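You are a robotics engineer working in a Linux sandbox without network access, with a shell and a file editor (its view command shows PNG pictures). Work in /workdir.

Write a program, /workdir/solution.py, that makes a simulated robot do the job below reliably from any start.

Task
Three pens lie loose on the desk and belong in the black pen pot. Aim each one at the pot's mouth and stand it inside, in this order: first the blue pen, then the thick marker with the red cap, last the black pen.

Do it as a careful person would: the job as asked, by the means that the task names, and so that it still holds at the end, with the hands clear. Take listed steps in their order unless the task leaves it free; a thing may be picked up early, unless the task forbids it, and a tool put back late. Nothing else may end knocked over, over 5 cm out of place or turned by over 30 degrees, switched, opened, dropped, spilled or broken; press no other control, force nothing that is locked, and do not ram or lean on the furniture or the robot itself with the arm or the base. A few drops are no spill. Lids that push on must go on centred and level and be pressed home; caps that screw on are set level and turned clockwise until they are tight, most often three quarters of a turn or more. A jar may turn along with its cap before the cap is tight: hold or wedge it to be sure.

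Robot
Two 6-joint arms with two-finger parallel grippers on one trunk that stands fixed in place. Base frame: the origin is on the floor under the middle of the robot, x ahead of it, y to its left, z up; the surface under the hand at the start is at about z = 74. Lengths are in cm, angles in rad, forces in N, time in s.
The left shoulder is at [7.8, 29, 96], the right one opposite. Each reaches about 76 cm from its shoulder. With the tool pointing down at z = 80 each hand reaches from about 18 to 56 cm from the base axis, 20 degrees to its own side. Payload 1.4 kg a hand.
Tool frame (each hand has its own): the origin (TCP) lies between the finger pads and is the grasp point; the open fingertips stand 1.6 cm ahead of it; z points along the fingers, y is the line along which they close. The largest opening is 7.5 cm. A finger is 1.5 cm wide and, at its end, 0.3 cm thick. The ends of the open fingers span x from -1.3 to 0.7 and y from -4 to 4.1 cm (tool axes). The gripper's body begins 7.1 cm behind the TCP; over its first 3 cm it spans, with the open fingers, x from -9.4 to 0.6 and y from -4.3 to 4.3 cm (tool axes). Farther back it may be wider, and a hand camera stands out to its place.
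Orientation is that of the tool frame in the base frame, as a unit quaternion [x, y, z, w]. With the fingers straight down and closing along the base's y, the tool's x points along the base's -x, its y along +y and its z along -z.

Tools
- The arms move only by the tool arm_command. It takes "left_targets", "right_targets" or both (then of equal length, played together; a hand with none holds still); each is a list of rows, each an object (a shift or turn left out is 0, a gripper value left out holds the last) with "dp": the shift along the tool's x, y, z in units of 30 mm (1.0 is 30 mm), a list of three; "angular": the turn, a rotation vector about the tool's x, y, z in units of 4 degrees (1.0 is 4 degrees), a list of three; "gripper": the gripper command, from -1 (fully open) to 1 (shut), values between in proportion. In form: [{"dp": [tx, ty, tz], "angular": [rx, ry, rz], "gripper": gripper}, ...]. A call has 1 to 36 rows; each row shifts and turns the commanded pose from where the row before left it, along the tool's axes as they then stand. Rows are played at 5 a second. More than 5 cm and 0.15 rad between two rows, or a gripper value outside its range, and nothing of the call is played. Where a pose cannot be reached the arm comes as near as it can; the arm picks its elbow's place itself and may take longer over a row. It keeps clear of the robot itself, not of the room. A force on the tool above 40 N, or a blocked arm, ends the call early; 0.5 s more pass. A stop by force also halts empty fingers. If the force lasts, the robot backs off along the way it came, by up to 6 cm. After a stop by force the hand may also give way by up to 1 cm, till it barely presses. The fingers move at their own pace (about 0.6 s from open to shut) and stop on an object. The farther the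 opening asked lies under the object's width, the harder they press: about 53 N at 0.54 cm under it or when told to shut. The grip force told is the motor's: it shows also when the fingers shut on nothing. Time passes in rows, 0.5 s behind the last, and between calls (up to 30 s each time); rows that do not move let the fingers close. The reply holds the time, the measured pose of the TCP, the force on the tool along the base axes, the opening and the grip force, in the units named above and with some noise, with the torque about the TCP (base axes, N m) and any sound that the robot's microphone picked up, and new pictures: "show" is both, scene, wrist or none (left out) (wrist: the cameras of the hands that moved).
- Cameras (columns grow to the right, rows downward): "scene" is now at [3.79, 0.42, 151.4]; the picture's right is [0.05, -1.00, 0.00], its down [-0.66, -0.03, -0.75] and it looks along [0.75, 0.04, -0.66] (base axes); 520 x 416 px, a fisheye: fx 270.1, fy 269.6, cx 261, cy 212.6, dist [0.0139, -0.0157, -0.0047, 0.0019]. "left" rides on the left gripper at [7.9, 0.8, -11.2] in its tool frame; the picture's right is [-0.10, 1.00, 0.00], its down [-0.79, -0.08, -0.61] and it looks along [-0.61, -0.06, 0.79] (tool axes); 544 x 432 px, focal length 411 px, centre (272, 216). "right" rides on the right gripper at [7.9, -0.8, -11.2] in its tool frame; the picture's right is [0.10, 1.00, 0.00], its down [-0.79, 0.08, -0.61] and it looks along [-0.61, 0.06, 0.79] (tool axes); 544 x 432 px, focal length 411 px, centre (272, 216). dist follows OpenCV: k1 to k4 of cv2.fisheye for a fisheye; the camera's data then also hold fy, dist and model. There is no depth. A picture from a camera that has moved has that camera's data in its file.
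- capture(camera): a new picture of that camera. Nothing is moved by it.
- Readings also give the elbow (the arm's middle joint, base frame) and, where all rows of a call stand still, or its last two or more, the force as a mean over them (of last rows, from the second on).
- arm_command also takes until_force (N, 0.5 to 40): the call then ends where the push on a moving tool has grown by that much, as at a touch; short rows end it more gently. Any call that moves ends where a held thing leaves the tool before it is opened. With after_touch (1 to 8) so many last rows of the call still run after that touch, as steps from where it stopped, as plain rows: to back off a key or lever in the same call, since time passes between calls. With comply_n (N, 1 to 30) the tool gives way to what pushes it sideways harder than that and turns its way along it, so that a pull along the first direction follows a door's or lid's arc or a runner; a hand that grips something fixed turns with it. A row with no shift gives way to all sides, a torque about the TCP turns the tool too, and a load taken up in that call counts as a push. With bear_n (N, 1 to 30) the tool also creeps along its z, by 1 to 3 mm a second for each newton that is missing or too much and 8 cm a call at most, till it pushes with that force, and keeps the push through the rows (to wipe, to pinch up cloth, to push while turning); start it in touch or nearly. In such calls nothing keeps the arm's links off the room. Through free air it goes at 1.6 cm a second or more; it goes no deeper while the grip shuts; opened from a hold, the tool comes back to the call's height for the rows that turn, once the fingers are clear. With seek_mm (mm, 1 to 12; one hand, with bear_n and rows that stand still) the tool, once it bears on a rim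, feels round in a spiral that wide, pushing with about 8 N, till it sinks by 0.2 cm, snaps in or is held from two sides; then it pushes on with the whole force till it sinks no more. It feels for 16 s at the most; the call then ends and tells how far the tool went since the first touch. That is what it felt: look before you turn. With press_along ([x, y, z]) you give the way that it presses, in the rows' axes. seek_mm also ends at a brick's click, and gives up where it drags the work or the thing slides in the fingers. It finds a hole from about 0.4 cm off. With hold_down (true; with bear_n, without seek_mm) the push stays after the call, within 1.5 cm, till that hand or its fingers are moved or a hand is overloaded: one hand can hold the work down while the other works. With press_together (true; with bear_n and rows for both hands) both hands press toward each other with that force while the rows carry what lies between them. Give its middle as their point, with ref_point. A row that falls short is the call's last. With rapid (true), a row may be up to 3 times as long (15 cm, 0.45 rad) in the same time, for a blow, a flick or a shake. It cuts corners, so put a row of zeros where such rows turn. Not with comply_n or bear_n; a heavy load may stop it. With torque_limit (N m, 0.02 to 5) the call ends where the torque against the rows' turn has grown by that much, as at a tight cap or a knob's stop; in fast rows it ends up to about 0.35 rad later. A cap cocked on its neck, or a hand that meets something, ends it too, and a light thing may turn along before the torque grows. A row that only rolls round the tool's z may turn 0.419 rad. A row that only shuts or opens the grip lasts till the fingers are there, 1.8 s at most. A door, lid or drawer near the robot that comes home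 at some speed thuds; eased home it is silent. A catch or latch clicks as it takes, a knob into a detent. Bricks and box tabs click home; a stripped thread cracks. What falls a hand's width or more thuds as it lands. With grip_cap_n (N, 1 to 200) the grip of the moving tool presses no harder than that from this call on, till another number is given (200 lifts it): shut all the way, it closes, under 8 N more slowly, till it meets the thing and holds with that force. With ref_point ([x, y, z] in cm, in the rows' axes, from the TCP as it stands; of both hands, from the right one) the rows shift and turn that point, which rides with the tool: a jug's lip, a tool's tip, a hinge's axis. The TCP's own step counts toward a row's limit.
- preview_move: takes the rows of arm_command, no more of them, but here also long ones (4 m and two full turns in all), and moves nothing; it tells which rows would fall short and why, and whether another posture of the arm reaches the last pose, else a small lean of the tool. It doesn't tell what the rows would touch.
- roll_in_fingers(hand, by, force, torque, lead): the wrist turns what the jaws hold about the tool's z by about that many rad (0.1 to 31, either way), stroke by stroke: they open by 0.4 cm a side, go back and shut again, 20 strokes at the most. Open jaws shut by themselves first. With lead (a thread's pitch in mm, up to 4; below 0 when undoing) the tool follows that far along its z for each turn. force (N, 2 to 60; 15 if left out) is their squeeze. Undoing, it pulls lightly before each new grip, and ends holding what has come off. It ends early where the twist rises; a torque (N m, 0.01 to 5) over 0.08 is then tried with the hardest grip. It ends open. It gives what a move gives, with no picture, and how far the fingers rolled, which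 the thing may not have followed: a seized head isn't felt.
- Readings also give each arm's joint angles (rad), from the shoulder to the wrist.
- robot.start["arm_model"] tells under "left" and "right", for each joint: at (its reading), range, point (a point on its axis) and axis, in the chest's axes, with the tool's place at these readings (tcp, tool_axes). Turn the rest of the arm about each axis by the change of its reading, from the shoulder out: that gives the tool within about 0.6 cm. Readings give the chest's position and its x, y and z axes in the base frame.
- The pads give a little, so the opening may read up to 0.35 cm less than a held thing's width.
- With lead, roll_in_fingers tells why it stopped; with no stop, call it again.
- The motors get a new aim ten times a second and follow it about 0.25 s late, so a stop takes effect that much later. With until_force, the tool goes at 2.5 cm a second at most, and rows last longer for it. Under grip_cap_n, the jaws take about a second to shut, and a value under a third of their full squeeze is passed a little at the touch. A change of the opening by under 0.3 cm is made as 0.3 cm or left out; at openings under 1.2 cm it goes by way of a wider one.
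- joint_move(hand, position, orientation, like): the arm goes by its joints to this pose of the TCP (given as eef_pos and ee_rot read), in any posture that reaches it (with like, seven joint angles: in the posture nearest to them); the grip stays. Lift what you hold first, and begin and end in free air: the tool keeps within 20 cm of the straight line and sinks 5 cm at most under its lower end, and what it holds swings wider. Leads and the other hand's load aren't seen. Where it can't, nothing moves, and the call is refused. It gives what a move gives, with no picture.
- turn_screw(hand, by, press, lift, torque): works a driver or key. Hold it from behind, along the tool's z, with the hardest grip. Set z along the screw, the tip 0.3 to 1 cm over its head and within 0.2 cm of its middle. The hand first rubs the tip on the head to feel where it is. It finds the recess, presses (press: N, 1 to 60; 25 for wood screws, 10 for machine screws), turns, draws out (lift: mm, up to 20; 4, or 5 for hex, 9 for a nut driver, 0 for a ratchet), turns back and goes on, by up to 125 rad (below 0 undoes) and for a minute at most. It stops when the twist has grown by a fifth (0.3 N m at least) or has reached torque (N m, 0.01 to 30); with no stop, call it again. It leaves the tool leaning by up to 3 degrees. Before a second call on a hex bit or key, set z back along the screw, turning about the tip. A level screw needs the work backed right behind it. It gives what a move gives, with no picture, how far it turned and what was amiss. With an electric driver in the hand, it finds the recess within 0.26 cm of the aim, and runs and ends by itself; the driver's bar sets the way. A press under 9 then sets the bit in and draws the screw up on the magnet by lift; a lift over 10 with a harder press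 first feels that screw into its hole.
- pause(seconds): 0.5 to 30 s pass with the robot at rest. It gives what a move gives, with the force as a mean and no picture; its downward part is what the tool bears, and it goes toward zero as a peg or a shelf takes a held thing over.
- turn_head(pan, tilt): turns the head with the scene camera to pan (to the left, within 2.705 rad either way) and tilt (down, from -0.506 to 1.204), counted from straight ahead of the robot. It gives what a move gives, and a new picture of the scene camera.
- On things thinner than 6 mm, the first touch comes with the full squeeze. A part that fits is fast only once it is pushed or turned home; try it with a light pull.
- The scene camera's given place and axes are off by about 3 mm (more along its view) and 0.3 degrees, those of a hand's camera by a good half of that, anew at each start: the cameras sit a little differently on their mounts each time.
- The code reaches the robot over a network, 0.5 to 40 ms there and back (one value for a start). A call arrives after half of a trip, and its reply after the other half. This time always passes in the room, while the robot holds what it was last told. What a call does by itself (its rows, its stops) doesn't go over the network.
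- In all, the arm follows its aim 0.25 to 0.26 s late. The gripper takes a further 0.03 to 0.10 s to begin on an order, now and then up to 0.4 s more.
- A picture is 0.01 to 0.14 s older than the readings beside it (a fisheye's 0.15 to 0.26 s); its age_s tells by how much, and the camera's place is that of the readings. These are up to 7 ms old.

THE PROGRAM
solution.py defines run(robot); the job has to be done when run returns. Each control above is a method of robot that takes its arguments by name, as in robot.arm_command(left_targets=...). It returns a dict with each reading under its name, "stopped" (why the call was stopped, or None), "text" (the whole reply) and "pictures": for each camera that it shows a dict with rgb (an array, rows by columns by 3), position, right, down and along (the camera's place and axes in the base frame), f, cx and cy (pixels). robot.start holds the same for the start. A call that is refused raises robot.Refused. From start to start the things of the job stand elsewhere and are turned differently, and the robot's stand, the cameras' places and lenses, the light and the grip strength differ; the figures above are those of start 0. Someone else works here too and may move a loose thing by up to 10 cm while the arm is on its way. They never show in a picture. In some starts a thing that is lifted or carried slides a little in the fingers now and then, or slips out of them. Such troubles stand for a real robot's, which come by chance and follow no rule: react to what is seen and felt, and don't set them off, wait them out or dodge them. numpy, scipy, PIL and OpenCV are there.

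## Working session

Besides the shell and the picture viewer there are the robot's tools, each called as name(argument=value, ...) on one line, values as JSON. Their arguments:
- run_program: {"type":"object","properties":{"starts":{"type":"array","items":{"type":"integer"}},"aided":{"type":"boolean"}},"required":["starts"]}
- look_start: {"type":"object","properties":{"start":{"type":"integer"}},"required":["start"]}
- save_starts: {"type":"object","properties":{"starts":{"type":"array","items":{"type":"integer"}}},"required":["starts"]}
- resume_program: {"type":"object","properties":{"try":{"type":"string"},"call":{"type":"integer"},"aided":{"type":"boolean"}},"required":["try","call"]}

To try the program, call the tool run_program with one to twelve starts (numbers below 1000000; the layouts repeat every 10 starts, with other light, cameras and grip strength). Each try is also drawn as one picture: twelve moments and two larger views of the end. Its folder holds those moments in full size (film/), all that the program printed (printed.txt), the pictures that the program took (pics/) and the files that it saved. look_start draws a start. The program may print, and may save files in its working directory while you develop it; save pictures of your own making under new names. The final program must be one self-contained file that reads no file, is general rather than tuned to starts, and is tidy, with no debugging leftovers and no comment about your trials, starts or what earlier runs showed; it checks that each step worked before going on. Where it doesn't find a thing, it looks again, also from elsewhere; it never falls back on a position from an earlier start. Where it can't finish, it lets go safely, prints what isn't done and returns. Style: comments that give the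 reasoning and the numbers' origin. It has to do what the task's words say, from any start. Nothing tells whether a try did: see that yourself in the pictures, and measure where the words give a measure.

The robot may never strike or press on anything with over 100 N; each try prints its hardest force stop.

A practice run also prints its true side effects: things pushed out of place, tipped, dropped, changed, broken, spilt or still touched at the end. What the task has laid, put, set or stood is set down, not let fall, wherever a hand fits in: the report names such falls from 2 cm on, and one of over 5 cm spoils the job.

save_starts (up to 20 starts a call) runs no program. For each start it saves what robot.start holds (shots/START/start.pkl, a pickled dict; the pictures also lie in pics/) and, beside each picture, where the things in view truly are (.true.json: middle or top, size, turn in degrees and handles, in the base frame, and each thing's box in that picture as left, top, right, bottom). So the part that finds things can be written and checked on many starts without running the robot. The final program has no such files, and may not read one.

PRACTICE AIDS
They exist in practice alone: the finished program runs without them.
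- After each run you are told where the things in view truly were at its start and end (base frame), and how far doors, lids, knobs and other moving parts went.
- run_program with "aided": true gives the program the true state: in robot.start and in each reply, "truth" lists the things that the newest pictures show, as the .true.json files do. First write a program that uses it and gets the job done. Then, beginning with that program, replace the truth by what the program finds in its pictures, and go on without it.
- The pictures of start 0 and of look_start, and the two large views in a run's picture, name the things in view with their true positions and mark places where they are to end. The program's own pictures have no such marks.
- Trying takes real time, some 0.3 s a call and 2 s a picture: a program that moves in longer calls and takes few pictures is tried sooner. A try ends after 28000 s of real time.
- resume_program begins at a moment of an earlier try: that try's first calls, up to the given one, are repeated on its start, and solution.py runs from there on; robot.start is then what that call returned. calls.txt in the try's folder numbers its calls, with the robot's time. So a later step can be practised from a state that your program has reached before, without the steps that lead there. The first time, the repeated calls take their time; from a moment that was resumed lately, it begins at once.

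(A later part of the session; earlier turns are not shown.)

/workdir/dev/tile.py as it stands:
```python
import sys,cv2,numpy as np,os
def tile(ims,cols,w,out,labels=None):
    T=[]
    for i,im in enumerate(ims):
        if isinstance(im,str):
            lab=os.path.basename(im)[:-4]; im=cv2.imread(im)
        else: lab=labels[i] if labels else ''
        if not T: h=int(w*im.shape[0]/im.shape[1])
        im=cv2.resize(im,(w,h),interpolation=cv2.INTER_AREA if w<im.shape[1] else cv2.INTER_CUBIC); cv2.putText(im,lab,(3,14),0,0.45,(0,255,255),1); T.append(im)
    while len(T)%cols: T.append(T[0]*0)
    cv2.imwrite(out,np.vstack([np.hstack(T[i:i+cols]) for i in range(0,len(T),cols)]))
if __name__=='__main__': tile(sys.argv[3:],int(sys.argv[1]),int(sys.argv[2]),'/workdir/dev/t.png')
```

```bash
cd /workdir; cat src/50_plan.py
```

```text
# ------------------------------------------------------------------ planning
# A pen is gripped across, with its long end toward the tool's +x, the camera's side.
# Raising the wrist then stands it up, and leaves the hand beside the pot's mouth rather
# than over it, which the arm could not reach. A cost of about 1 is a tight fit.

TOO_TIGHT = 15.0    # the cost of running some 1.5 cm into something
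FINGER_GAP = 1.0    # room between each open finger and the pen
ELBOW_ROOM = 5.0    # between the arms at a grip, which may still shift by some centimetres
LOOK_HEIGHTS = (8.0, 3.5)   # over a grip: the hand sees the whole pen from the first, its fingers beside it from the last
# Heights of a pen's foot over the pot's floor at which its aim is checked: 3 cm above
# the pens that stand 4.5 cm out of the pot, just above the rim, and just inside.
AIM_HEIGHTS = (POT_DEPTH + 7.5, POT_DEPTH + 1.5, POT_DEPTH - 2.5)
USUAL_TILT = 15 * DEG   # so gripped, the fingers later slope up and away from the rim


def overhead(arm, poses, height):
    """Poses this much higher; past 3.5 cm they also draw in, as the arm reaches less far up there."""
    inward = -level(heading(poses[..., :3, 3] - arm.shoulder))
    return shift(height * UP + 0.35 * max(height - 3.5, 0) * inward) @ poses


def grip_pose(kind, centre, bearing, along, tilt, lean):
    """The tool at a lying pen, its lowest fingertip corner on the desk.

    The tool's x has this bearing; it grips `along` from the pen's middle, tilted along the pen and leaning across.
    """
    tip_height = 0.7 * np.abs(np.sin(tilt)) + kind.radius * np.abs(np.sin(lean))
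    depth = 1.6 - (kind.radius - tip_height) / (np.cos(tilt) * np.cos(lean))    # where the pen crosses the tool's z
    return (shift(centre + np.asarray(along)[..., None] * level(bearing)) @ turn("z", bearing + np.pi)
            @ turn("y", np.pi) @ turn("x", lean) @ turn("y", tilt) @ shift(-np.asarray(depth)[..., None] * UP))


def usual_grip(kind, centre, bearing):
    return grip_pose(kind, centre, bearing, kind.hold - kind.length / 2, USUAL_TILT, 0.0)


def desk_cost(room, arm, kind, poses, beside):
    """How tight it is to come down to these poses at the desk, beside this posture of the other arm."""
    path = np.stack([poses] + [overhead(arm, poses, height) for height in LOOK_HEIGHTS])
    q, slack = arm.solve(path)
    cost = np.where(slack > 0.02, 2 * short_of(slack, 0.2), np.inf).max(0)
    ok = np.isfinite(cost)
    if ok.any():
        spheres = hand_spheres(arm, 2 * (kind.radius + FINGER_GAP))
        pot, other, desk = (gap.min(0) for gap in room.gaps(path[:, ok], spheres, kind))
        cost[ok] += (6 * short_of(pot, 2.5) + 4 * short_of(other, 1.2) + 8 * short_of(desk, 3.5)
                     + 4 * short_of(arm.from_other(q[:, ok], beside).min(0), ELBOW_ROOM))
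    return cost


@dataclass
class Grip:
    arm: Arm
    flip: float     # the tool's x against the pen's axis: 0 or pi
    along: float
    tilt: float
    lean: float
    for_pot: bool
    cost: float

    def pose(self, pen):
        return grip_pose(pen.kind, pen.centre, heading(pen.axis) + self.flip, self.along, self.tilt, self.lean)


def plan_grip(room, arms, pen, for_pot, flips=(0, np.pi)):
    """The best grip: at one end and fit for standing the pen up, or else anywhere, just to move it."""
    end = pen.kind.length / 2 - pen.kind.hold
    # Leaning lifts one fingertip off the desk, so the thin pens allow less of it.
    leans = span(20 if pen.kind is MARKER else 10, 5) * DEG
    if for_pot:
        flip, along, tilt, lean = grid(flips, (-end,), np.arange(5, 21, 5) * DEG, leans)
        wish = 0.3 * ((tilt - USUAL_TILT) / (10 * DEG)) ** 2
    else:
        flip, along, tilt, lean = grid(flips, span(end, end / 2), np.arange(-40, 21, 5) * DEG, leans)
        wish = 0.3 * (tilt / (30 * DEG)) ** 2 + 0.15 * (along / end) ** 2
    wish = wish + (lean / leans[-1]) ** 2
    poses = grip_pose(pen.kind, pen.centre, heading(pen.axis) + flip, along, tilt, lean)
    grips = []
    for arm in arms:
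        cost = (wish + desk_cost(room, arm, pen.kind, poses, arm.other.joints)
                + 0.1 * norm(arm.solve(poses)[0] - arm.joints))
        for failed in arm.failed_grips:     # once may be chance; after two or three times another grip wins
            cost += 0.4 * ((norm(poses[:, :3, 3] - failed[:3, 3]) < 4) & (poses[:, :3, 0] @ failed[:3, 0] > 0))
        i = np.argmin(cost)
        grips.append(Grip(arm, flip[i], along[i], tilt[i], lean[i], for_pot, cost[i]))
    return min(grips, key=lambda grip: grip.cost)


def held_frame(held):
    """In the tool's frame: a frame at the held pen's middle, with x toward its end on the camera's side."""
    x = held.axis * np.sign(held.axis[0])
    y = unit(np.array([0.0, 1.0, 0.0]) - x[1] * x)
    frame = shift(held.centre)
    frame[:3, :3] = np.c_[x, y, np.cross(x, y)]
    return frame


def foot_of(held, pose):
    return apply(pose @ held_frame(held), np.array([held.kind.length / 2, 0, 0]))


def plan_lay_down(room, arm):
    """The tool's pose for laying the held pen on free desk, where it is easy to grip for the pot."""
    kind = arm.held.kind
    x, y, bearing = grid(np.arange(33, 58, 3), span(28, 4), np.arange(0, 360, 20) * DEG)
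    centres = np.c_[x, y, np.full_like(x, DESK_Z + kind.radius)]
    points = centres[:, None] + span(7, 3.5)[:, None] * level(bearing)[:, None]
    free = np.min([room.map.at(room.map.from_any, points)]
                  + [from_pen(points, pen) for pen in room.lying.values()], axis=(0, 2))
    keep = free > min(3.0, 0.7 * free.max())
    centres, bearing, free = centres[keep], bearing[keep], free[keep]
    poses = shift(centres) @ turn("z", bearing + np.pi) @ turn("y", np.pi) @ inverse(held_frame(arm.held))
    grips = np.stack([usual_grip(kind, centres, bearing + flip) for flip in (0, np.pi)])
    regrip = np.min([desk_cost(room, one, kind, grips, plan_watch(room, one.other))
                     for one in arms_for_pot(room, arm, kind) or [arm]], axis=(0, 1))
    # A pen may roll a little when it is let go, so it should lie 8 cm from the desk's edge and from other things.
    cost = (desk_cost(room, arm, kind, poses, arm.other.joints) + np.minimum(regrip, 20) + 2 * short_of(free, 8.0)
            + 0.15 * norm(arm.solve(poses)[0] - arm.joints))
    if not np.isfinite(cost).any():
        raise Setback("there is no free place to lay the pen down")
    return poses[np.argmin(cost)]


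@dataclass
class Entry:
    """A straight way into the pot."""
    foot: np.ndarray    # where it meets the pot's floor
    bearing: float      # where the fingers point, and the pen's top leans
    lean: float
    cost: float

    @property
    def down(self):
        return -np.cos(self.lean) * UP - np.sin(self.lean) * level(self.bearing)

    def miss(self, point):
        return norm(np.cross(point - self.foot, self.down))

    def pose(self, held, height):
        """The tool's pose with the held pen on this line, its foot so high above the floor."""
        return upright_pose(held, self.foot - self.down * height / np.cos(self.lean), self.bearing, self.lean)


def upright_pose(held, foot, bearing, lean):
    return (shift(foot) @ turn("z", bearing) @ turn("y", np.pi / 2 + lean)
            @ shift([-held.kind.length / 2, 0, 0]) @ inverse(held_frame(held)))


def plan_entry(room, arm, held, blocked=()):
    """The way into the pot that keeps farthest from its wall, the pens already there and points found blocked.

    The pen had best lean a little away from the hand: once let go it then rests on the far rim, clear of the fingers.
    """
    x, y, swing, lean = grid(span(2.4, 0.4), span(2.4, 0.4), np.arange(0, 46, 7.5) * DEG,
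                             np.array([-14, -8, -2, 4, 8, 13, 20]) * DEG)
    bearing = heading(room.pot - arm.shoulder) + arm.side * swing
    heights = np.r_[np.linspace(0, POT_DEPTH, 7), POT_DEPTH + np.array([1.5, 3.0, 4.5]), AIM_HEIGHTS[0]]
    line = (np.c_[room.pot[0] + x, room.pot[1] + y, np.full_like(x, FLOOR_Z)][:, None]
            + heights[:, None] * (UP + np.tan(lean)[:, None] * level(bearing))[:, None])
    wall = POT_RADIUS - POT_WALL - held.kind.radius - norm(line[..., :2] - room.pot[:2])
    # Coming in 20 degrees from the side leaves the head's view of the pen open.
    cost = (5 * short_of(wall[:, 6], 2.0) + 2 * short_of(wall[:, 0], 1.5) + 0.01 * (x ** 2 + y ** 2)
            + 0.4 * ((swing - 20 * DEG) / (20 * DEG)) ** 2 + 0.1 * np.abs(lean - 8 * DEG) / (5 * DEG))
    for pen in room.standing.values():
        cost += 2 * short_of(from_pen(line, pen).min(1) - held.kind.radius, 1.2)
    for point in blocked:
        cost += 6 * short_of(norm(line - point).min(1), 2.5)
    low, high = (upright_pose(held, line[:, i], bearing, lean) for i in (0, -1))
    slack = np.minimum(arm.solve(low)[1], arm.solve(high)[1])
    cost = np.where(slack > 0.03, cost + 2 * short_of(slack, 0.2), np.inf)
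    best = np.argsort(cost)[:1200]
    pot, other, desk = room.gaps(low[best], hand_spheres(arm, 2 * held.kind.radius + 1.0))
    cost = cost[best] + 4 * short_of(pot, 1.2) + 2 * short_of(other, 1.2) + 8 * short_of(desk, 3.0)
    i = best[np.argmin(cost)]
    return Entry(line[i, 0], bearing[i], lean[i], cost.min())


def arms_for_pot(room, arm, kind):
    """Those of the two arms that can stand such a pen in the pot."""
    held = Pen(kind, np.zeros(3), level(0.0)).moved(inverse(usual_grip(kind, np.zeros(3), 0.0)))
    return [one for one in (arm, arm.other) if np.isfinite(plan_entry(room, one, held).cost)]


def plan_view(arm, target, swing, dip, distance, roll):
    """A posture whose camera looks at the target from about this side (degrees) and distance."""
    more = np.stack(grid(span(45, 15), span(15, 7.5), span(12, 4), span(45, 15)))
    cost = np.sum((more / [[25], [10], [6], [30]]) ** 2, axis=0)
    swing, dip, distance, roll = more + [[swing], [dip], [distance], [roll]]
    # The target goes 9 degrees above the picture's middle, where the fingers hide nothing.
    poses = (shift(target) @ turn("z", heading(target - arm.shoulder) + arm.side * swing * DEG)
             @ turn("y", np.pi / 2 + dip * DEG) @ shift(-distance[:, None] * UP)
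             @ turn("z", np.pi / 2 + arm.side * roll * DEG) @ turn("x", -9 * DEG) @ inverse(arm.mount))
    q, slack = arm.solve(poses)
    cost[(slack < 0.08) | (poses[:, 2, 3] < RIM_Z + 7)] = np.inf    # above the tops of pens in the pot
    if not np.isfinite(cost).any():
        raise Setback(f"the {arm.name} hand can't look there")
    return q[np.argmin(cost)]


def plan_watch(room, arm):
    """The posture in which a hand sees the pot, and a pen above it, from the side."""
    return plan_view(arm, room.pot + 8 * UP, 42, 44, 45, 0)


def raised(arm, q, height):
    higher, slack = arm.solve(overhead(arm, arm.true_pose(q), height))
    return higher if slack > -0.02 else q - [0, height / 50, 0, 0, 0, 0]    # the hand is some 50 cm from the shoulder


def plan_route(room, arm, goal):
    """Postures from here to the goal: the shortest and lowest way that keeps clear of things."""
    spheres = swung = hand_spheres(arm, arm.opening)
    if arm.held:    # a pen can swing in the fingers unnoticed, and must miss the pot even then
        fan = apply(turn("y", span(60, 20) * DEG), arm.held.points(6) - PAD) + PAD
        spheres, swung = (np.r_[spheres, np.c_[points, np.full(len(points), arm.held.kind.radius)]]
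                          for points in (arm.held.points(), fan.reshape(-1, 3)))

    def cost(route):
        q = between(route, 8)
        poses = arm.true_pose(q)
        lowest = (apply(poses, spheres[:, :3])[..., 2] - spheres[:, 3]).min(-1) - DESK_Z
        risk = (2 * short_of(room.gaps(poses, swung)[0], 4.0) + short_of(room.gaps(poses, spheres)[1], 4.0)
                + short_of(lowest, 3.5) + 0.3 * short_of(arm.from_other(q, arm.other.joints), 3.0))
        lengths = norm(np.diff(apply(poses, spheres[:, :3]), axis=0)).max(-1)
        return lengths @ (1 + 20 * (risk[1:] + risk[:-1]))

    start = arm.joints
    stations = [[[raised(arm, q, height)] if height else [] for height in heights]
                for q, heights in ((start, (0, 5, 11)), ((start + goal) / 2, (0, 5, 11, 18)), (goal, (0, 5, 11)))]
    stations[0].append([raised(arm, start, 2) - [0.25, 0, 0, 0, 0, 0]])     # first 10 cm away from the other arm
    return min(([start, *a, *b, *c, goal] for a, b, c in itertools.product(*stations)), key=cost)
```

```bash
cd /workdir; cat src/60_job.py
```

```text
# ------------------------------------------------------------------- the job

HEAD_TILT = 0.98    # puts the middle of the desk in the middle of the head's picture
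GRIP_FORCE = 30     # N; ample for 20 g, and it holds a pen against the light push on the pot's floor
EMPTY = 0.15        # fingers that are shut farther than this hold nothing
ROUNDS = 20         # of looking and acting: two at most for each pen, and the rest for setbacks

# The share of a thing's marks that must show. The mesh blurs about half of the pot's three
# edges, and another black thing fits one of them at best.
POT_FOUND = 0.36    # anywhere on the desk
POT_SIGHTED = 0.32  # by a hand, near where the head sees it
POT_STILL = 0.25    # where it stood a moment ago; this lets a hand hide half of it
HELD_FOUND = 0.2    # what find_held gives a pen that is wholly hidden; less means that it isn't there
POTTED_FOUND = 0.2  # the mesh and the other pens hide most of a pen in the pot

# How large the arm's errors are expected to be: the wrist joints account for the 2 to 6 degrees.
ERROR_SPREAD = np.r_[np.array([2, 1.5, 1.5, 5, 2, 3]) * DEG, 1.5, 1.5, 1.5]


class Job:
    def __init__(self, robot):
        self.robot = robot
        right, left = self.arms = [Arm(robot, "right"), Arm(robot, "left")]
        right.other, left.other = left, right
        self.room = Room()
        self.sightings = {arm: [] for arm in self.arms}
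        self.aimed = set()      # the pens that have been carried to the pot, and so may have slipped into it

    # -- moving about

    def travel(self, arm, goal, elbow_room=-np.inf):
        """Go to a posture. The other arm first makes way if it would leave less room than is asked for."""
        if np.abs(goal - arm.joints).max() > 0.03:
            route = plan_route(self.room, arm, goal) if self.room.map else [arm.joints, goal]
            if arm.from_other(between(route, 8), arm.other.joints).min() < elbow_room:
                self.park(arm.other)
            arm.follow(route, pace=0.8 if arm.held else 1.0)

    def park(self, arm, *ahead):
        self.travel(arm, arm.parked(*ahead))
        if not arm.held and arm.opening < MAX_OPENING - 0.3:
            arm.set_opening(MAX_OPENING)

    @staticmethod
    def feel_way(arm, target, down, beyond):
        """Go step by step along a line to so far beyond the target, or until something is touched.

        Returns how far past the target the tool got. Friction drowns a light touch in the force reading.
        But the arm is soft, about 5 N for each cm that it is held back, so a touch shows as the tool
        staying behind its aim. Friction alone holds it back by up to 0.3 cm on the way and 0.9 cm as it
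        sets off, so a touch before it has moved, or far from the target, has to be a firmer one.
        """
        behind, under_way = 0.0, False
        for _ in range(30):
            off = arm.pose[:3, 3] - target[:3, 3]
            past = off @ down
            if behind > (0.5 if under_way and past > -0.7 else 1.15) or past > beyond:
                break
            step = 0.7 if past < -1.7 and not behind else 0.35
            arm.play([shift(step * down - 0.5 * (off - past * down)) @ arm.aim])
            missed = step - (arm.pose[:3, 3] - target[:3, 3] - off) @ down
            behind, under_way = (behind + min(missed, step), under_way) if missed > 0.4 * step else (0.0, True)
        return past

    # -- looking

    def note_pot(self, view):
        """Update the pot's place from the head's view. Returns whether it was found."""
        pot, score = find_pot(view)
        unmoved = self.room.pot is not None and norm(pot - self.room.pot) < 2
        found = score > (POT_STILL if unmoved else POT_FOUND)
        if found:
            self.room.move_pot(pot)
        return found

    def survey(self):
        """Find the pot and the loose pens with the head, with the hands elsewhere if need be."""
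        room = self.room
        for ahead in (26.0, 21.0, 31.0):
            for arm in self.arms:
                self.park(arm, ahead)
            view = View(self.robot.capture(camera="scene")["pictures"]["scene"])
            if self.note_pot(view):
                break
        else:
            raise Setback("the pot is not to be seen standing on the desk")
        desk = DeskMap(view)
        pens = [find_pen(view, kind, desk, room.pot) for kind in ORDER]
        room.lying = {pen.kind: pen for pen in pens if pen.score > pen.kind.found}
        room.standing = {kind: pen for kind, pen in room.standing.items() if kind not in room.lying}
        desk.apart_from(room.pot, room.lying.values())
        room.map = desk

    def sight(self, arm):
        """Look at the pot with the head and this hand, and fit the arm's errors so that they agree.

        Returns both views, or None if one of them does not show the pot.
        """
        view = arm.look("both")
        head = View(arm.reply["pictures"]["scene"])
        if not self.note_pot(head):
            return None
        sightings = self.sightings[arm]
        seen, score = sight_pot(view, self.room.pot, 2.5 if len(sightings) > 1 else 4.5)
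        if score < POT_SIGHTED:
            return None
        ends = np.array([[0], [POT_HEIGHT]]) * UP
        sightings[:] = [old for old in sightings if np.abs(old[0] - arm.joints).max() > 0.1]    # one to a posture
        sightings.append((arm.joints, self.room.pot + ends, apply(seen, ends)))

        def misfit(error):
            rows = [error / ERROR_SPREAD]
            for q, points, local in sightings:
                expected = apply(inverse(arm.true_pose(q, error) @ arm.mount), points)
                # Directions are good to a pixel or two (0.003 rad), distances to about 0.8 cm.
                rows += [(unit(expected) - unit(local)).ravel() / 0.003, (norm(expected) - norm(local)) / 0.8]
            return np.concatenate(rows)

        arm.error = least_squares(misfit, arm.error, loss="soft_l1", f_scale=2, x_scale=ERROR_SPREAD).x
        return head, arm.view()

    def calibrate(self, arm):
        """Four looks at the pot, with the wrist turned very differently, tell the joints' offsets apart."""
        for side in ((-20, 60, 33, 40), (30, 55, 33, -50), (45, 40, 38, 10), (20, 45, 40, 30), (60, 55, 40, -20)):
            if len(self.sightings[arm]) < 4:
                self.travel(arm, plan_view(arm, self.room.pot + 2 * UP, *side))
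                self.sight(arm)
        if len(self.sightings[arm]) < 2:
            raise Setback(f"the {arm.name} hand does not see the pot")
        self.park(arm)

    def watch(self, arm):
        self.travel(arm, plan_watch(self.room, arm))
        views = self.sight(arm)
        if not views:
            raise Setback("the pot is not where it was")
        return views

    def look_into_pot(self, arm):
        """Views of the pot from both hands and the head. This hand moves first, as it may be in the way."""
        return [*self.watch(arm), *self.watch(arm.other)][1:]

    def seek_pen(self, kind):
        """Look with the hands for a pen that the head does not see: over the desk from the sides, then in the pot."""
        room = self.room
        for arm in self.arms:
            for ahead, aside in ((8, 0), (-14, 10), (4, 22)):
                self.travel(arm, plan_view(arm, room.pot + [ahead, -aside * arm.side, 0], 20, 55, 44, 0))
                view = arm.look()
                pen = find_pen(view, kind, room.map, room.pot)
                # So near, half of the marks must show. Farther off the view is too flat to tell a pen from clutter.
                if pen.score > max(kind.found, 0.5) and norm(pen.centre - view.place) < 62:
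                    room.lying[kind] = pen
                    room.map.apart_from(room.pot, room.lying.values())
                    break
            self.park(arm)
            if kind in room.lying:
                return
        pen = find_standing(self.look_into_pot(self.arms[0]), room.pot, kind)
        if pen.score < POTTED_FOUND or kind not in self.aimed:
            raise Setback(f"the {kind.name} is not to be seen")
        room.standing[kind] = pen

    # -- handling a pen

    def pick(self, grip, pen):
        arm, kind = grip.arm, pen.kind
        self.travel(arm, arm.solve(overhead(arm, grip.pose(pen), LOOK_HEIGHTS[0]))[0], ELBOW_ROOM)
        # The hand's own camera guides the way down: from two heights, and again while the pen seems to shift.
        for step in range(4):
            found = refine_pen(arm.look(), pen, 2.5 if step == 0 else 1.2, (12 if step == 0 else 6) * DEG, unseen=0.45)
            if found.score < 0.5:
                raise Setback(f"the {kind.name} is no longer where it was seen")
            moved, pen = norm(found.centre - pen.centre), found
            if step and moved < 0.6:
                break
            self.room.lying[kind] = pen
            planned, grip = grip, plan_grip(self.room, [arm], pen, grip.for_pot, [grip.flip])
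            if grip.cost > planned.cost + 3:
                raise Setback(f"the {kind.name} lies too awkwardly for this grip")
            if step == 0:
                arm.set_opening(2 * (kind.radius + FINGER_GAP))
            arm.glide(overhead(arm, grip.pose(pen), LOOK_HEIGHTS[1]))
        arm.glide(overhead(arm, grip.pose(pen), 1.2))
        if abs(self.feel_way(arm, grip.pose(pen), -UP, 2.0)) > 1.8:
            raise Setback(f"the fingertips did not meet the desk beside the {kind.name}")
        arm.set_opening(0.0, grip_cap_n=GRIP_FORCE)
        if not -0.45 < arm.opening - 2 * kind.radius < 0.5:     # the pads give up to 0.35 cm; a clip adds up to 0.3
            raise Setback(f"the fingers did not close on the {kind.name}")
        # The fingers have centred the pen, and it is as high above their tips as it was planned.
        slid = (arm.pose[:3, 3] - grip.pose(pen)[:3, 3]) @ pen.axis
        arm.held = pen.moved(inverse(shift(slid * pen.axis) @ grip.pose(pen)))
        del self.room.lying[kind]
        arm.glide(overhead(arm, arm.pose, 5.0))
        self.check_grip(arm)

    @staticmethod
    def check_grip(arm):
        if arm.opening < EMPTY:
            kind, arm.held = arm.held.kind, None
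            raise Setback(f"the {kind.name} slipped out of the fingers")

    @staticmethod
    def let_go(arm, play):
        arm.play([shift(0.8 * UP) @ arm.aim])   # take back the push, or the hand would jerk down as it opens
        width, arm.held = 2 * arm.held.kind.radius + play, None
        arm.set_opening(width)

    def lay_down(self, arm):
        pose = plan_lay_down(self.room, arm)
        self.travel(arm, arm.solve(overhead(arm, pose, 4.5))[0])
        self.check_grip(arm)
        arm.glide(overhead(arm, pose, 1.2))
        self.feel_way(arm, pose, -UP, 2.0)
        self.room.lying[arm.held.kind] = arm.held.moved(pose)
        self.let_go(arm, 2 * FINGER_GAP)
        arm.glide(overhead(arm, arm.pose, 6.0))

    def observe(self, arm, held, befores):
        """Where the head and the other hand see the pen in this one. The pot's place is checked, too."""
        room = self.room
        self.check_grip(arm)
        view = arm.other.look("both")
        seen, score = sight_pot(view, room.pot, 2.5)
        if score < POT_SIGHTED:
            raise Setback("the pot is not where it was")
        rim = apply(view.pose @ seen, POT_HEIGHT * UP)
        room.move_pot(view.place + (rim - view.place) * (view.place[2] - RIM_Z) / (view.place[2] - rim[2])
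                      - POT_HEIGHT * UP)
        views = [arm.blank(View(arm.other.reply["pictures"]["scene"])), arm.blank(view)]
        held = find_held(views, befores, arm.pose, held)
        if held.score < HELD_FOUND:
            raise Setback(f"the {held.kind.name} is not to be seen in the fingers")
        return held

    def lower_in(self, arm, held, befores, blocked):
        """One go at aiming the held pen at the pot's mouth and lowering it. Returns the pen as last seen, and
        whether it has come to stand."""
        room = self.room
        entry, pot = plan_entry(room, arm, held, blocked), room.pot
        if entry.cost > TOO_TIGHT:
            raise Setback(f"the {held.kind.name} can't go into the pot as it is held")
        for height in AIM_HEIGHTS:
            target = entry.pose(held, height)
            if height > POT_DEPTH:
                arm.settle(target)
            elif self.feel_way(arm, target, entry.down, -0.3) < -0.3:
                break
            held = self.observe(arm, held, befores)
            if entry.miss(foot_of(held, arm.pose) - (room.pot - pot)) > 1.3:
                return held, False
        else:
            # A pen that has slid down in the fingers, or rests on another's foot, stands up to 2 cm early.
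            if self.feel_way(arm, entry.pose(held, 0.0), entry.down, 1.2) > -2.0:
                return held, True
        blocked.append(foot_of(held, arm.pose))
        return held, False

    def lift_out(self, arm):
        """Rise straight up, until a pen in the fingers would clear those in the pot."""
        height = FLOOR_Z + AIM_HEIGHTS[0] + 11.5 - arm.pose[2, 3]       # 11.5 cm of it hang below the fingers
        for share in (1.0, 0.85, 0.7, 0.5):
            target = shift(share * height * UP) @ arm.pose
            if height > 1 and arm.solve(target)[1] > -0.05:
                return arm.glide(target, step=1.5)

    def stand(self, arm, befores):
        room, held = self.room, arm.held
        entry = plan_entry(room, arm, held)
        if not np.isfinite(entry.cost):
            raise Setback(f"the {held.kind.name} can't go into the pot as it is held")
        self.aimed.add(held.kind)
        self.travel(arm, arm.solve(entry.pose(held, AIM_HEIGHTS[0]))[0], elbow_room=0.5)
        post = befores[1].pose @ inverse(arm.other.mount)   # if it has made way, the other hand goes back there
        self.travel(arm.other, arm.other.solve(post)[0])
        arm.other.settle(post)
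        blocked = []
        for _ in range(4):
            held, stands = self.lower_in(arm, self.observe(arm, held, befores), befores, blocked)
            if stands:
                break
            self.lift_out(arm)
        else:
            raise Setback(f"the {held.kind.name} did not go into the pot")
        room.standing[held.kind] = held.moved(arm.pose)
        self.let_go(arm, 1.2)
        # Leave steeply, so that the fingers don't drag over the other pens' tops.
        arm.glide(shift(6 * UP - 3 * level(heading(arm.pose[:3, 2]))) @ arm.pose)
        views = self.look_into_pot(arm)
        for kind in room.standing:
            room.standing[kind] = find_standing(views, room.pot, kind)

    def advance(self, kind):
        """Stand this pen in the pot or, if it lies badly for that, lay it where it lies well."""
        room = self.room
        pen = room.lying[kind]
        able = arms_for_pot(room, self.arms[0], kind)
        if not able:
            raise Setback("the pot is out of reach")
        grip, any_grip = plan_grip(room, able, pen, True), plan_grip(room, self.arms, pen, False)
        if any_grip.cost > TOO_TIGHT:
            raise Setback(f"the {kind.name} lies where no hand gets at it")
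        if grip.cost > any_grip.cost + 0.8:
            grip = any_grip
        try:
            if grip.for_pot:
                befores = self.watch(grip.arm.other)
                self.pick(grip, pen)
                self.stand(grip.arm, befores)
            else:
                self.pick(grip, pen)
                self.lay_down(grip.arm)
        except Setback:
            grip.arm.failed_grips.append(grip.pose(pen))
            raise

    def recover(self):
        """Free the hands after a setback: out of the pot or off the desk, and a pen still held is laid down."""
        for arm in self.arms:
            place = arm.pose[:3, 3]
            if place[2] < DESK_Z + 5:
                if not arm.held:
                    arm.set_opening(max(arm.opening + 0.5, 3.0))
                arm.follow([arm.joints, raised(arm, arm.joints, 5.0)], pace=0.4)
            elif self.room.pot is not None and norm(place[:2] - self.room.pot[:2]) < 12 and arm.pose[2, 2] > -0.8:
                self.lift_out(arm)
        for arm in self.arms:
            if arm.opening < EMPTY:
                arm.held = None
            if arm.held:
                self.park(arm.other)
                self.note_pot(View(self.robot.capture(camera="scene")["pictures"]["scene"]))
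                self.lay_down(arm)

    def to_do(self):
        return [kind for kind in ORDER if kind not in self.room.standing]

    def run(self):
        self.robot.turn_head(pan=0.0, tilt=HEAD_TILT)
        for _ in range(ROUNDS):
            try:
                self.recover()
                self.survey()
                if not self.to_do():
                    print("All three pens stand in the pot.")
                    return
                for arm in self.arms:
                    self.calibrate(arm)
                kind = self.to_do()[0]
                if kind not in self.room.lying:
                    self.seek_pen(kind)
                if kind in self.room.lying:
                    self.advance(kind)
            except Setback as setback:
                print(f"Looking again: {setback}.")
        for arm in self.arms:
            with suppress(Setback):
                self.recover()
                self.park(arm)
        print("Not done:", ", ".join(kind.name for kind in self.to_do()) or "the final check")


def run(robot):
    Job(robot).run()
```

```bash
cd /workdir; cat src/40_map.py; cat dev/lib.py; cat dev/trace.py; ls runs/012_start101; head -c 9000 runs/012_start101/trace.txt
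```

```text
# ------------------------------------------------------- what else is around

def disc(size):
    return cv2.getStructuringElement(cv2.MORPH_ELLIPSE, (size, size))


def wider_than(mask, cells):
    return cv2.morphologyEx(mask.astype(np.uint8), cv2.MORPH_OPEN, disc(cells))


class DeskMap:
    """Where the desk is free and where other things stand, from the head's picture.

    There is no depth, so heights go by the kind of thing: keyboard, sponge and cables
    are under 3.5 cm, and a pale, bluish patch is the mug of 9.5 cm.
    """

    STEP, LOW, TALL = 0.5, 3.5, 10.0

    def __init__(self, view):
        self.eye = view.place
        self.points = desk_points(self.STEP)
        cues = cv2.GaussianBlur(np.nan_to_num(view.at(self.points)), (0, 0), 0.7)
        # The brighter half of the area is nearly all desk. Lamp and screen light it
        # unevenly, so its colour is then followed from place to place, over some 8 cm.
        odd = cues - np.median(cues[cues[..., DARK] < np.median(cues[..., DARK])], axis=0)
        for slack in (1.5, 1.2, 1.0):
            bare = ((odd[..., DARK] < 0.3 * slack) & (odd[..., BLUISH] < 0.035 * slack)
                    & (odd[..., BLUISH] > -0.2) & (np.abs(odd[..., REDDISH]) < 0.15))
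            weight = bare.astype(np.float32)
            odd = cues - (cv2.GaussianBlur(cues * weight[..., None], (0, 0), 16)
                          / (cv2.GaussianBlur(weight, (0, 0), 16)[..., None] + 1e-9))
        # Coffee stains are a little darker and browner than the desk; a wide deep blue patch is the cloth.
        stain = ((odd[..., DARK] < 0.6) & (odd[..., BLUISH] < -0.02) & (odd[..., BLUISH] > -0.2)
                 & (odd[..., REDDISH] > 0.01) & (odd[..., REDDISH] < 0.15))
        cloth = cv2.dilate(wider_than(odd[..., BLUISH] > 0.4, 11), disc(7)) > 0
        self.flat = bare | stain | cloth
        # The mug's shaded side and handle have the desk's colour; they reach 4 cm past its pale patch.
        # That patch is high on the mug, which so stands some 4.5 cm nearer than it looks.
        pale = cv2.dilate(wider_than((odd[..., BLUISH] > 0.035) & (odd[..., DARK] < 0.4) & ~cloth, 6), disc(17))
        self.tall = cv2.dilate(pale, np.ones((10, 1), np.uint8), anchor=(0, 0))
        _, labels = cv2.connectedComponents(wider_than(bare | stain, 5))
        self.top = labels == np.argmax(np.bincount(labels[labels > 0], minlength=2))    # not the floor beyond the edge
        self.from_low = self.from_tall = self.from_any = None

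    def at(self, layer, points):
        cells = (points[..., :2] - self.points[0, 0, :2]) / self.STEP
        return map_coordinates(layer.astype(np.float32), np.moveaxis(cells, -1, 0), order=1, mode="nearest")

    def apart_from(self, pot, pens):
        """Work out the distances to everything but the pot and the pens, whose shapes are known better."""
        axis = pot + np.linspace(0, POT_HEIGHT + 3, 9)[:, None] * UP
        hidden = self.eye + (axis - self.eye) * (self.eye[2] - DESK_Z) / (self.eye[2] - axis[:, 2:])
        known = [norm(self.points[:, :, None, :2] - centres[:, :2]).min(-1) < radius for centres, radius in
                 [(hidden, POT_RADIUS + 1.8)] + [(pen.points(15), pen.kind.radius + 1.2) for pen in pens]]
        low = wider_than(~np.any([self.flat] + known, axis=0), 3)
        taken = ~np.any([self.top] + known[1:], axis=0)
        taken[0] = True
        self.from_low, self.from_tall, self.from_any = (
            self.STEP * cv2.distanceTransform((mask == 0).astype(np.uint8), cv2.DIST_L2, 5)
            for mask in (low, self.tall, taken))

    def freedom(self, centres, axes):
        """The share of a loop round each pen, 2 cm off, that lies on flat ground."""
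        along, across = np.r_[span(7.5, 1.5), span(7.5, 1.5), -8.5, 8.5], np.r_[[-2] * 11, [2] * 11, 0, 0]
        loop = centres[:, None] + along[:, None] * axes[:, None] + across[:, None] * np.cross(UP, axes)[:, None]
        return self.at(self.flat, loop).mean(1)


def beside_or_above(beside, above):
    """The distance to an upright block, from those to its side and to its top."""
    return np.where((beside > 0) & (above > 0), np.hypot(beside, above), np.maximum(beside, above))


def from_pen(points, pen):
    along = np.clip((points - pen.centre) @ pen.axis, -pen.kind.length / 2, pen.kind.length / 2)
    return norm(points - pen.centre - along[..., None] * pen.axis) - pen.kind.radius


def hand_spheres(arm, opening):
    """The hand's outline as rows of x, y, z and radius in the tool's frame."""
    fingers = [(x, side * (opening / 2 + thick), z, 0) for z, back, thick in FINGER for side in (-1, 1)
               for x in np.linspace(back, 0.7, int((0.7 - back) / 3) + 2)]
    body = [(x, y, z, 0) for x in np.linspace(-9.4, 0.6, 4) for y in (-4.3, 0, 4.3) for z in (-7.1, -9.5)]
    wrist = [(-4.4, 0, z, 4.2) for z in (-12, -16, -20, -24)]
    camera = [(8.7, -0.9 * arm.side, -12.3, 2.3), (5.5, 0, -12.5, 1), (3, 0, -12.7, 1)]     # a cube on a stalk
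    return np.array(fingers + body + wrist + camera)


def short_of(value, wanted):
    """A cost that is 0 where the value suffices and 1 where it is nil."""
    return np.maximum(1 - value / wanted, 0) ** 2


class Room:
    """What is known of the desk, and how well a pose of a hand keeps clear of it."""

    def __init__(self):
        self.map = None
        self.pot = None
        self.lying = {}     # Kind: Pen on the desk
        self.standing = {}  # Kind: Pen in the pot

    def move_pot(self, pot):
        self.standing = {kind: pen.moved(shift(pot - self.pot)) for kind, pen in self.standing.items()}
        self.pot = pot

    def gaps(self, poses, spheres, target=None):
        """For each pose the least gap to the pot with its pens, to other things, and to the desk."""
        points, radii = apply(poses, spheres[:, :3]), spheres[:, 3]
        height = points[..., 2] - DESK_Z
        pot = [beside_or_above(norm(points[..., :2] - self.pot[:2]) - POT_RADIUS, height - POT_HEIGHT)]
        pot += [from_pen(points, pen) for pen in self.standing.values()]
        other = [np.hypot(self.map.at(layer, points), np.maximum(height - top, 0))
                 for layer, top in ((self.map.from_low, DeskMap.LOW), (self.map.from_tall, DeskMap.TALL))]
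        other += [from_pen(points, pen) for kind, pen in self.lying.items() if kind is not target]
        return ((np.min(pot, axis=0) - radii).min(-1), (np.min(other, axis=0) - radii).min(-1),
                (height - radii)[..., spheres[:, 2] < -4.5].min(-1))    # the fingertips may touch the desk
import pickle,types,glob,sys,time,json
sys.path.insert(0,'/workdir/dev')
from tile import tile
import importlib.util
open('/tmp/sol_dev.py','w').write(''.join(open(f).read() for f in sorted(glob.glob('/workdir/src/*.py'))))
sys.path.insert(0,'/tmp')
from sol_dev import *
import sol_dev as S
np.set_printoptions(precision=2,suppress=True,linewidth=190)
def fake_arm(name,reply):
    return Arm(types.SimpleNamespace(start=reply),name)
def load(run): return pickle.load(open(f'/workdir/runs/{run}/log.pkl','rb'))
def arm_at(L,i,name):
    a=fake_arm(name,L[0][2]); a.reply=L[i][2]; a.error=L[i][3]['err'][name]; return a
def unpk(p): return p and Pen(ORDER[p[0]],p[1],p[2])


# ---- development tracing
import pickle as _pk, traceback as _tb
np.set_printoptions(precision=2,suppress=True,linewidth=220)
_LOG=[]; _ST={'t':0,'truth':None,'n':0}
import builtins as _bi
_OUT=[]
def print(*a):
    t=' '.join(str(x) for x in a); _OUT.append(t+'\n')
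    if not t.startswith('['): _bi.print(f"({_ST['n']})",t)
def _fmt(x):
    if isinstance(x,Pen): return f'<{x.kind.name[:5]} {x.centre} {x.axis} s{x.score:.2f}>'
    if isinstance(x,Grip): return f'<grip {x.arm.name} flip{x.flip:.0f} al{x.along:.1f} t{x.tilt/DEG:.0f} l{x.lean/DEG:.0f} c{x.cost:.2f}>'
    if isinstance(x,Entry): return f'<entry {x.foot} b{x.bearing/DEG:.0f} l{x.lean/DEG:.0f} c{x.cost:.2f}>'
    if isinstance(x,Arm): return f'{x.name}@{x.pose[:3,3]} w{x.opening}'
    if isinstance(x,list) and x and getattr(x[0],'shape',0)==(6,): return f'{len(x)} stations'
    if isinstance(x,(tuple,list)): return ' '.join(_fmt(y) for y in x)
    if isinstance(x,np.ndarray): return str(x[:3,3] if x.shape==(4,4) else x.ravel())
    if isinstance(x,(float,np.floating)): return '%.2f'%x
    if isinstance(x,(bool,np.bool_)): return str(x)
    return ''
def _wrap(owner,name,extra=None):
    f=owner[name] if isinstance(owner,dict) else getattr(owner,name)
    def g(*a,**k):
        r=f(*a,**k); print(f"[{_ST['n']} t{_ST['t']:.0f}] {name}",_fmt([x for x in a if isinstance(x,Arm)]),'->',_fmt(r),extra(a,r) if extra else ''); return r
    owner.__setitem__(name,g) if isinstance(owner,dict) else setattr(owner,name,g)
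def _true(p):
    T=[t for t in (_ST['truth'] or []) if t['name']==('marker pen' if p.kind is MARKER else 'pen')]
    if not T: return ''
    t=min(T,key=lambda t:norm(t['centre']-p.centre)); return f"| est {p.centre} tilt {np.degrees(np.arcsin(abs(p.axis[2]))):.0f} true-est {t['centre']-p.centre} yaw {t.get('yaw')} tilt {t.get('tilt')} z {t.get('foot_top_z')}"
_G=globals()
for _n in('find_pot','find_pen','plan_grip','plan_entry','plan_lay_down','sight_pot'): _wrap(_G,_n)
_wrap(_G,'find_standing',lambda a,r:_true(r)); _wrap(_G,'find_held',lambda a,r:'was '+_fmt(a[3])+_true(r.moved(a[2]))+f" pot {_ST['job'].room.pot[:2]}")
_wrap(Job,'sight',lambda a,r:np.r_[a[1].error[:6]/DEG,a[1].error[6:]] if r else 'UNSEEN'); _wrap(Job,'pick',lambda a,r:_fmt([a[1].arm,a[1].arm.held]))
_wrap(Job,'feel_way'); Job.feel_way=staticmethod(Job.feel_way); _wrap(Job,'lower_in')
_wrap(_G,'plan_route',lambda a,r:'gap %.1f'%a[1].from_other(between(r,8),a[1].other.joints).min())
_rp=refine_pen
def refine_pen(view,pen,*a,**k):
    r=_rp(view,pen,*a,**k)
    if 'unseen' in k: print(f"[{_ST['n']}] refine",_fmt(r),'moved',r.centre-pen.centre,'%.1f deg'%np.degrees(np.cross(pen.axis,r.axis)[2]))
    return r
class _Rec:
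    def __init__(s,r): s._r=r; s.start=r.start; s.Refused=r.Refused
    def __getattr__(s,n):
        def f(**k):
            r=getattr(s._r,n)(**k); _ST['n']+=1; _ST['t']=r.get('t',_ST['t']); _ST['truth']=r.get('truth')
            J=_ST.get('job'); st=None
            if J and r.get('pictures'):
                pk=lambda p:p and (ORDER.index(p.kind),p.centre,p.axis)
                st=dict(err={a.name:a.error for a in J.arms},held={a.name:pk(a.held) for a in J.arms},pot=J.room.pot,standing=[pk(p) for p in J.room.standing.values()],lying=[pk(p) for p in J.room.lying.values()])
            _LOG.append((n,k,r,st))
            odd=[l for l in r['text'].split('\n') if not l.startswith(('left_','right_','t:','chest','head pan','left joints','right joints','taken'))]
            if odd: print(f"[{_ST['n']} t{_ST['t']:.0f}] TEXT",odd)
            return r
        return f
def run(robot):
    _LOG.append(('start',{},robot.start,None))
    try:
        _ST['job']=Job(_Rec(robot)); _ST['job'].run()
    except Exception: print('CRASH',_tb.format_exc())
    finally:
        _pk.dump(_LOG,open('log.pkl','wb')); open('trace.txt','w').write(''.join(_OUT))
calls.txt
film
film.png
log.pkl
pics
printed.txt
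solution.py
trace.txt
[4 t6] find_pot  -> [62.45 -1.5  74.  ] 0.58 
[4 t6] find_pen  -> <blue  [ 54.62 -12.41  74.5 ] [-0.32 -0.95  0.  ] s0.70> 
[4 t6] find_pen  -> <marke [ 65.81 -10.18  74.9 ] [ 0.98 -0.21  0.  ] s0.79> 
[4 t6] find_pen  -> <black [58.05 14.41 74.5 ] [-1.    0.09  0.  ] s0.80> 
[4 t6] plan_route right@[ 26.03 -32.06  99.97] w7.49 -> 2 stations gap 30.2
[6 t12] find_pot  -> [62.42 -1.48 74.  ] 0.56 
[6 t12] sight_pot  -> [ 0.77 -5.71 34.83] 0.53 
[6 t12] sight right@[52.71 -4.39 93.08] w7.49 ->   [ 0.1   0.13  0.16  1.24 -0.42  0.11 -0.34 -0.11 -0.16]
[6 t12] plan_route right@[52.71 -4.39 93.08] w7.49 -> 2 stations gap 20.4
[8 t19] find_pot  -> [62.45 -1.5  74.  ] 0.38 
[8 t19] sight_pot  -> [-0.93 -4.78 33.49] 0.51 
[8 t19] sight right@[ 56.7  -10.28  91.19] w7.49 ->   [-0.81  0.2   0.66  2.79 -2.07 -5.56  0.78 -0.07  0.09]
[8 t19] plan_route right@[ 56.7  -10.28  91.19] w7.49 -> 2 stations gap 20.7
[10 t23] find_pot  -> [62.42 -1.5  74.  ] 0.58 
[10 t23] sight_pot  -> [-0.63 -7.91 38.74] 0.63 
[10 t23] sight right@[ 52.87 -16.32  93.15] w7.49 ->   [-0.87 -0.82 -0.2   4.94 -2.18 -6.19  1.14  0.06 -0.84]
[10 t23] plan_route right@[ 52.87 -16.32  93.15] w7.49 -> 2 stations gap 31.8
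[12 t26] find_pot  -> [62.42 -1.5  74.  ] 0.58 
[12 t26] sight_pot  -> [-0.16 -8.28 40.73] 0.64 
[12 t26] sight right@[ 50.82 -14.64  95.91] w7.49 ->   [-0.83 -0.78  0.31  4.35 -2.05 -5.85  1.09  0.06 -0.61]
[12 t26] plan_route right@[ 50.82 -14.64  95.91] w7.49 -> 2 stations gap 32.1
[13 t30] plan_route left@[26.2  31.91 99.99] w7.49 -> 2 stations gap 25.6
[15 t34] find_pot  -> [62.42 -1.5  74.  ] 0.49 
[15 t34] sight_pot  -> [ 2.09 -7.14 34.21] 0.63 
[15 t34] sight left@[51.96  0.72 92.59] w7.49 ->   [ 0.59 -0.17 -0.1  -1.68  0.55 -1.11 -0.58 -0.01 -0.18]
[15 t34] plan_route left@[51.96  0.72 92.59] w7.49 -> 2 stations gap 19.1
[17 t41] find_pot  -> [62.45 -1.5  74.  ] 0.35 
[17 t41] sight_pot  -> [ 0.28 -5.95 33.66] 0.53 
[17 t41] sight left@[55.6   7.44 91.85] w7.49 ->   [ 0.19 -0.05  0.1  -3.03 -0.74 -4.38 -1.72  0.75  0.07]
[17 t41] plan_route left@[55.6   7.44 91.85] w7.49 -> 2 stations gap 19.4
[19 t44] find_pot  -> [62.42 -1.5  74.  ] 0.58 
[19 t44] sight_pot  -> [ 0.36 -6.84 37.32] 0.56 
[19 t44] sight left@[53.16 13.38 92.09] w7.49 ->   [ 0.09 -0.65 -0.25 -1.99 -1.09 -4.78 -1.48  0.71 -0.49]
[19 t44] plan_route left@[53.16 13.38 92.09] w7.49 -> 2 stations gap 29.8
[21 t49] find_pot  -> [62.42 -1.5  74.  ] 0.58 
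[21 t49] sight_pot  -> [-0.01 -6.74 39.89] 0.57 
[21 t49] sight left@[48.27  9.04 94.9 ] w7.49 ->   [ 0.16 -0.57  0.06 -2.44 -0.86 -4.43 -1.59  0.71 -0.29]
[21 t49] plan_route left@[48.27  9.04 94.9 ] w7.49 -> 2 stations gap 29.9
[22 t52] plan_entry right@[ 26.1  -31.83 100.15] w7.49 -> <entry [62.02 -1.5  74.3 ] b49 l8 c0.03> 
[22 t52] plan_entry left@[26.4  31.79 99.91] w7.49 -> <entry [62.42 -1.5  74.3 ] b-52 l4 c0.09> 
[22 t52] plan_grip  -> <grip right flip0 al-4.4 t5 l-10 cinf> 
[22 t52] plan_grip  -> <grip right flip0 al2.2 t-10 l0 c0.26> 
[22 t52] plan_route right@[ 26.1  -31.83 100.15] w7.49 -> 2 stations gap 28.2
[24] refine <blue  [ 54.49 -11.51  74.5 ] [-0.28 -0.96  0.  ] s0.93> moved [-0.14  0.9   0.  ] 1.9 deg
[24 t56] plan_grip  -> <grip right flip0 al2.2 t-15 l0 c0.14> 
[27] refine <blue  [ 54.67 -11.56  74.5 ] [-0.28 -0.96  0.  ] s0.94> moved [ 0.18 -0.05  0.  ] 0.0 deg
[33 t65] feel_way right@[ 54.   -14.    75.74] w3.04 -> -0.02 
[35 t69] pick  ->  right@[ 52.74 -14.31  78.47] w0.86 <blue  [-2.07  0.    1.82] [ 0.97 -0.   -0.26] s0.94>
[35 t69] plan_entry right@[ 52.74 -14.31  78.47] w0.86 -> <entry [62.02 -1.5  74.3 ] b49 l8 c0.03> 
[35 t69] plan_entry left@[26.4  31.79 99.91] w7.49 -> <entry [62.42 -1.5  74.3 ] b-52 l4 c0.09> 
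[35 t69] plan_lay_down right@[ 52.74 -14.31  78.47] w0.86 -> [47.57 -2.43 75.73] 
[35 t69] plan_route right@[ 52.74 -14.31  78.47] w0.86 -> 3 stations gap 17.3
[41 t76] feel_way right@[47.66 -2.32 76.09] w0.86 -> -0.37 
[44 t80] plan_route right@[46.75 -3.02 80.94] w2.97 -> 2 stations gap 17.1
[47 t85] find_pot  -> [62.42 -1.5  74.  ] 0.58 
[47 t85] find_pen  -> <blue  [48.28 -0.75 74.5 ] [-0.2  -0.98  0.  ] s0.85> 
[47 t85] find_pen  -> <marke [ 65.94 -10.17  74.9 ] [ 0.98 -0.21  0.  ] s0.78> 
[47 t85] find_pen  -> <black [58.05 14.41 74.5 ] [-1.    0.08  0.  ] s0.79> 
[47 t85] plan_entry right@[ 26.34 -31.86 100.12] w7.49 -> <entry [62.02 -1.5  74.3 ] b49 l8 c0.03> 
[47 t85] plan_entry left@[26.4  31.79 99.91] w7.49 -> <entry [62.42 -1.5  74.3 ] b-52 l4 c0.09> 
[47 t85] plan_grip  -> <grip left flip0 al-4.4 t15 l0 c0.25> 
[47 t85] plan_grip  -> <grip right flip0 al0.0 t-10 l0 c0.24> 
[47 t85] plan_route right@[ 26.34 -31.86 100.12] w7.49 -> 2 stations gap 29.3
[49 t90] find_pot  -> [62.45 -1.5  74.  ] 0.57 
[49 t90] sight_pot  -> [  2.46 -14.04  49.09] 0.58 
[49 t90] sight right@[ 49.63 -18.58 105.26] w7.49 ->   [-0.81  0.04  0.54  3.34 -2.05 -5.86  0.89 -0.01  0.1 ]
[49 t90] plan_route left@[26.4  31.79 99.91] w7.49 -> 2 stations gap 10.8
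[51] refine <blue  [47.28 -0.41 74.5 ] [-0.22 -0.98  0.  ] s0.82> moved [-1.    0.33  0.  ] -1.1 deg
[51 t94] plan_grip  -> <grip left flip0 al-4.4 t15 l0 c0.03> 
[54] refine <blue  [47.32 -0.42 74.5 ] [-0.21 -0.98  0.  ] s0.84> moved [ 0.04 -0.01  0.  ] 0.4 deg
[60 t103] feel_way left@[48.25  4.09 75.87] w3.04 -> -0.15 
[62 t107] pick  ->  left@[47.51  4.41 79.03] w1.16 <blue  [4.05 0.   2.36] [ 0.97 -0.    0.26] s0.84>
[62 t107] plan_entry left@[47.51  4.41 79.03] w1.16 -> <entry [62.45 -1.5  74.3 ] b-52 l4 c0.20> 
[62 t107] plan_route left@[47.51  4.41 79.03] w1.16 -> 3 stations gap 5.3
[64 t115] sight_pot  -> [  2.41 -14.15  48.98] 0.57 
[64 t115] find_held  -> <blue  [ 4.67 -0.44  2.98] [ 0.98 -0.    0.22] s0.72> was <blue  [4.05 0.   2.36] [ 0.97 -0.    0.26] s0.84> pot [62.34 -1.67]
[64 t115] plan_entry left@[ 63.05  -1.64 103.55] w1.16 -> <entry [61.54 -1.27 74.3 ] b-44 l8 c0.03> 
[66 t117] sight_pot  -> [  2.39 -14.17  48.98] 0.58 
[66 t117] find_held  -> <blue  [ 3.94 -0.56  2.95] [ 0.98 -0.    0.18] s0.70> was <blue  [ 4.67 -0.44  2.98] [ 0.98 -0.    0.22] s0.72> pot [62.34 -1.68]
[70 t123] sight_pot  -> [  2.35 -14.15  48.91] 0.57 
[70 t123] find_held  -> <blue  [ 4.29 -0.62  2.97] [ 0.98 -0.    0.2 ] s0.71> was <blue  [ 3.94 -0.56  2.95] [ 0.98 -0.    0.18] s0.70> pot [62.24 -1.8 ]
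[82 t132] feel_way left@[62.47 -1.29 93.59] w1.16 -> -0.24 
[83 t132] sight_pot  -> [  2.36 -14.2   48.95] 0.56 
[83 t132] find_held  -> <blue  [ 4.85 -0.94  2.97] [ 0.98 -0.    0.22] s0.75> was <blue  [ 4.29 -0.62  2.97] [ 0.98 -0.    0.2 ] s0.71> pot [62.39 -1.74]
[97 t143] feel_way left@[62.23 -0.54 86.47] w1.16 -> 0.42 
[97 t143] lower_in left@[62.23 -0.54 86.47] w1.16 -> <blue  [ 4.85 -0.94  2.97] [ 0.98 -0.    0.22] s0.75> True 
[100 t147] plan_route left@[59.91  1.48 91.56] w2.15 -> 2 stations gap 10.5
[102 t150] find_pot  -> [62.52 -1.52 74.  ] 0.55 
[102 t150] sight_pot  -> [  0.59 -14.12  47.42] 0.50 
[102 t150] sight left@[ 49.08  17.98 101.78] w2.15 ->   [ 0.17 -0.15  0.33 -3.05 -0.81 -4.37 -1.67  0.72  0.17]
[103 t151] find_pot  -> [62.52 -1.52 74.  ] 0.56 
[103 t151] sight_pot  -> [  2.23 -14.19  49.03] 0.55 
[103 t151] sight right@[ 49.66 -18.55 105.19] w7.49 ->   [-0.85  0.08  0.16  3.64 -2.26 -5.81  0.88 -0.07 -0.07]
[103 t151] find_standing  -> <blue  [64.72 -2.8  81.29] [-0.17  0.04 -0.99] s0.67> 
[103 t151] plan_route right@[ 49.66 -18.55 105.19] w7.49 -> 2 stations gap 15.7
[104 t155] plan_route left@[ 49.08  17.98 101.78] w2.15 -> 2 stations gap 34.1
[107 t159] find_pot  -> [62.52 -1.52 74.  ] 0.55 
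[107 t159] find_pen  -> <blue  [57.86 14.49 74.5 ] [-1.    0.01  0.  ] s0.36> 
[107 t159] find_pen  -> <marke [ 65.94 -10.17  74.9 ] [ 0.98 -0.21  0.  ] s0.79> 
[107 t159] find_pen  -> <black [58.05 14.41 74.5 ] [-1.    0.08  0.  ] s0.79> 
[107 t159] plan_entry right@[ 25.97 -31.77 100.08] w7.49 -> <entry [61.32 -1.52 74.3 ] b49 l4 c0.20> 
[107 t159] plan_entry left@[ 26.37  31.93 100.15] w7.49 -> <entry [61.73 -0.72 74.3 ] b-52 l4 c0.15> 
[107 t159] plan_grip  -> <grip right flip0 al-4.8 t5 l-20 cinf> 
[107 t159] plan_grip  -> <grip right flip3 al-2.4 t-35 l-20 c1.89> 
[107 t159] plan_route right@[ 25.97 -31.77 100.08] w7.49 -> 3 stations gap 32.2
[109] refine <marke [ 66.43 -10.28  74.9 ] [ 0.97 -0.23  0.  ] s0.74> moved [ 0.49 -0.11  0.  ] -0.7 deg
[109 t166] plan_grip  -> <grip right flip3 al-2.4 t-35 l-20 c1.57> 
[112] refine <marke [ 67.07 -10.27  74.9 ] [ 0.98 -0.22  0.  ] s0.79> moved [0.64 0.   0.  ] 0.4 deg
[112 t170] plan_grip  -> <grip right flip3 al-2.4 t-35 l-20 c1.50> 
[114] refine <marke [ 67.04 -10.42  74.9 ] [ 0.97 -0.24  0.  ] s0.77> moved [-0.03 -0.15  0.  ] -1.1 deg
[120 t177] feel_way right@[ 68.39 -11.09  76.22] w3.7 -> -0.28 
[122 t180] pick  ->  right@[ 67.66 -11.55  78.26] w1.68 <marke [ 2.39  0.   -0.32] [-0.82  0.    0.57] s0.77>
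[122 t180] plan_entry right@[ 67.66 -11.55  78.26] w1.68 -> <entry [61.32 -1.52 74.3 ] b49 l4 c0.20> 
[122 t180] plan_entry left@[ 26.37  31.93 100.15] w7.49 -> <entry [61.73 -0.72 74.3 ] b-52 l4 
```

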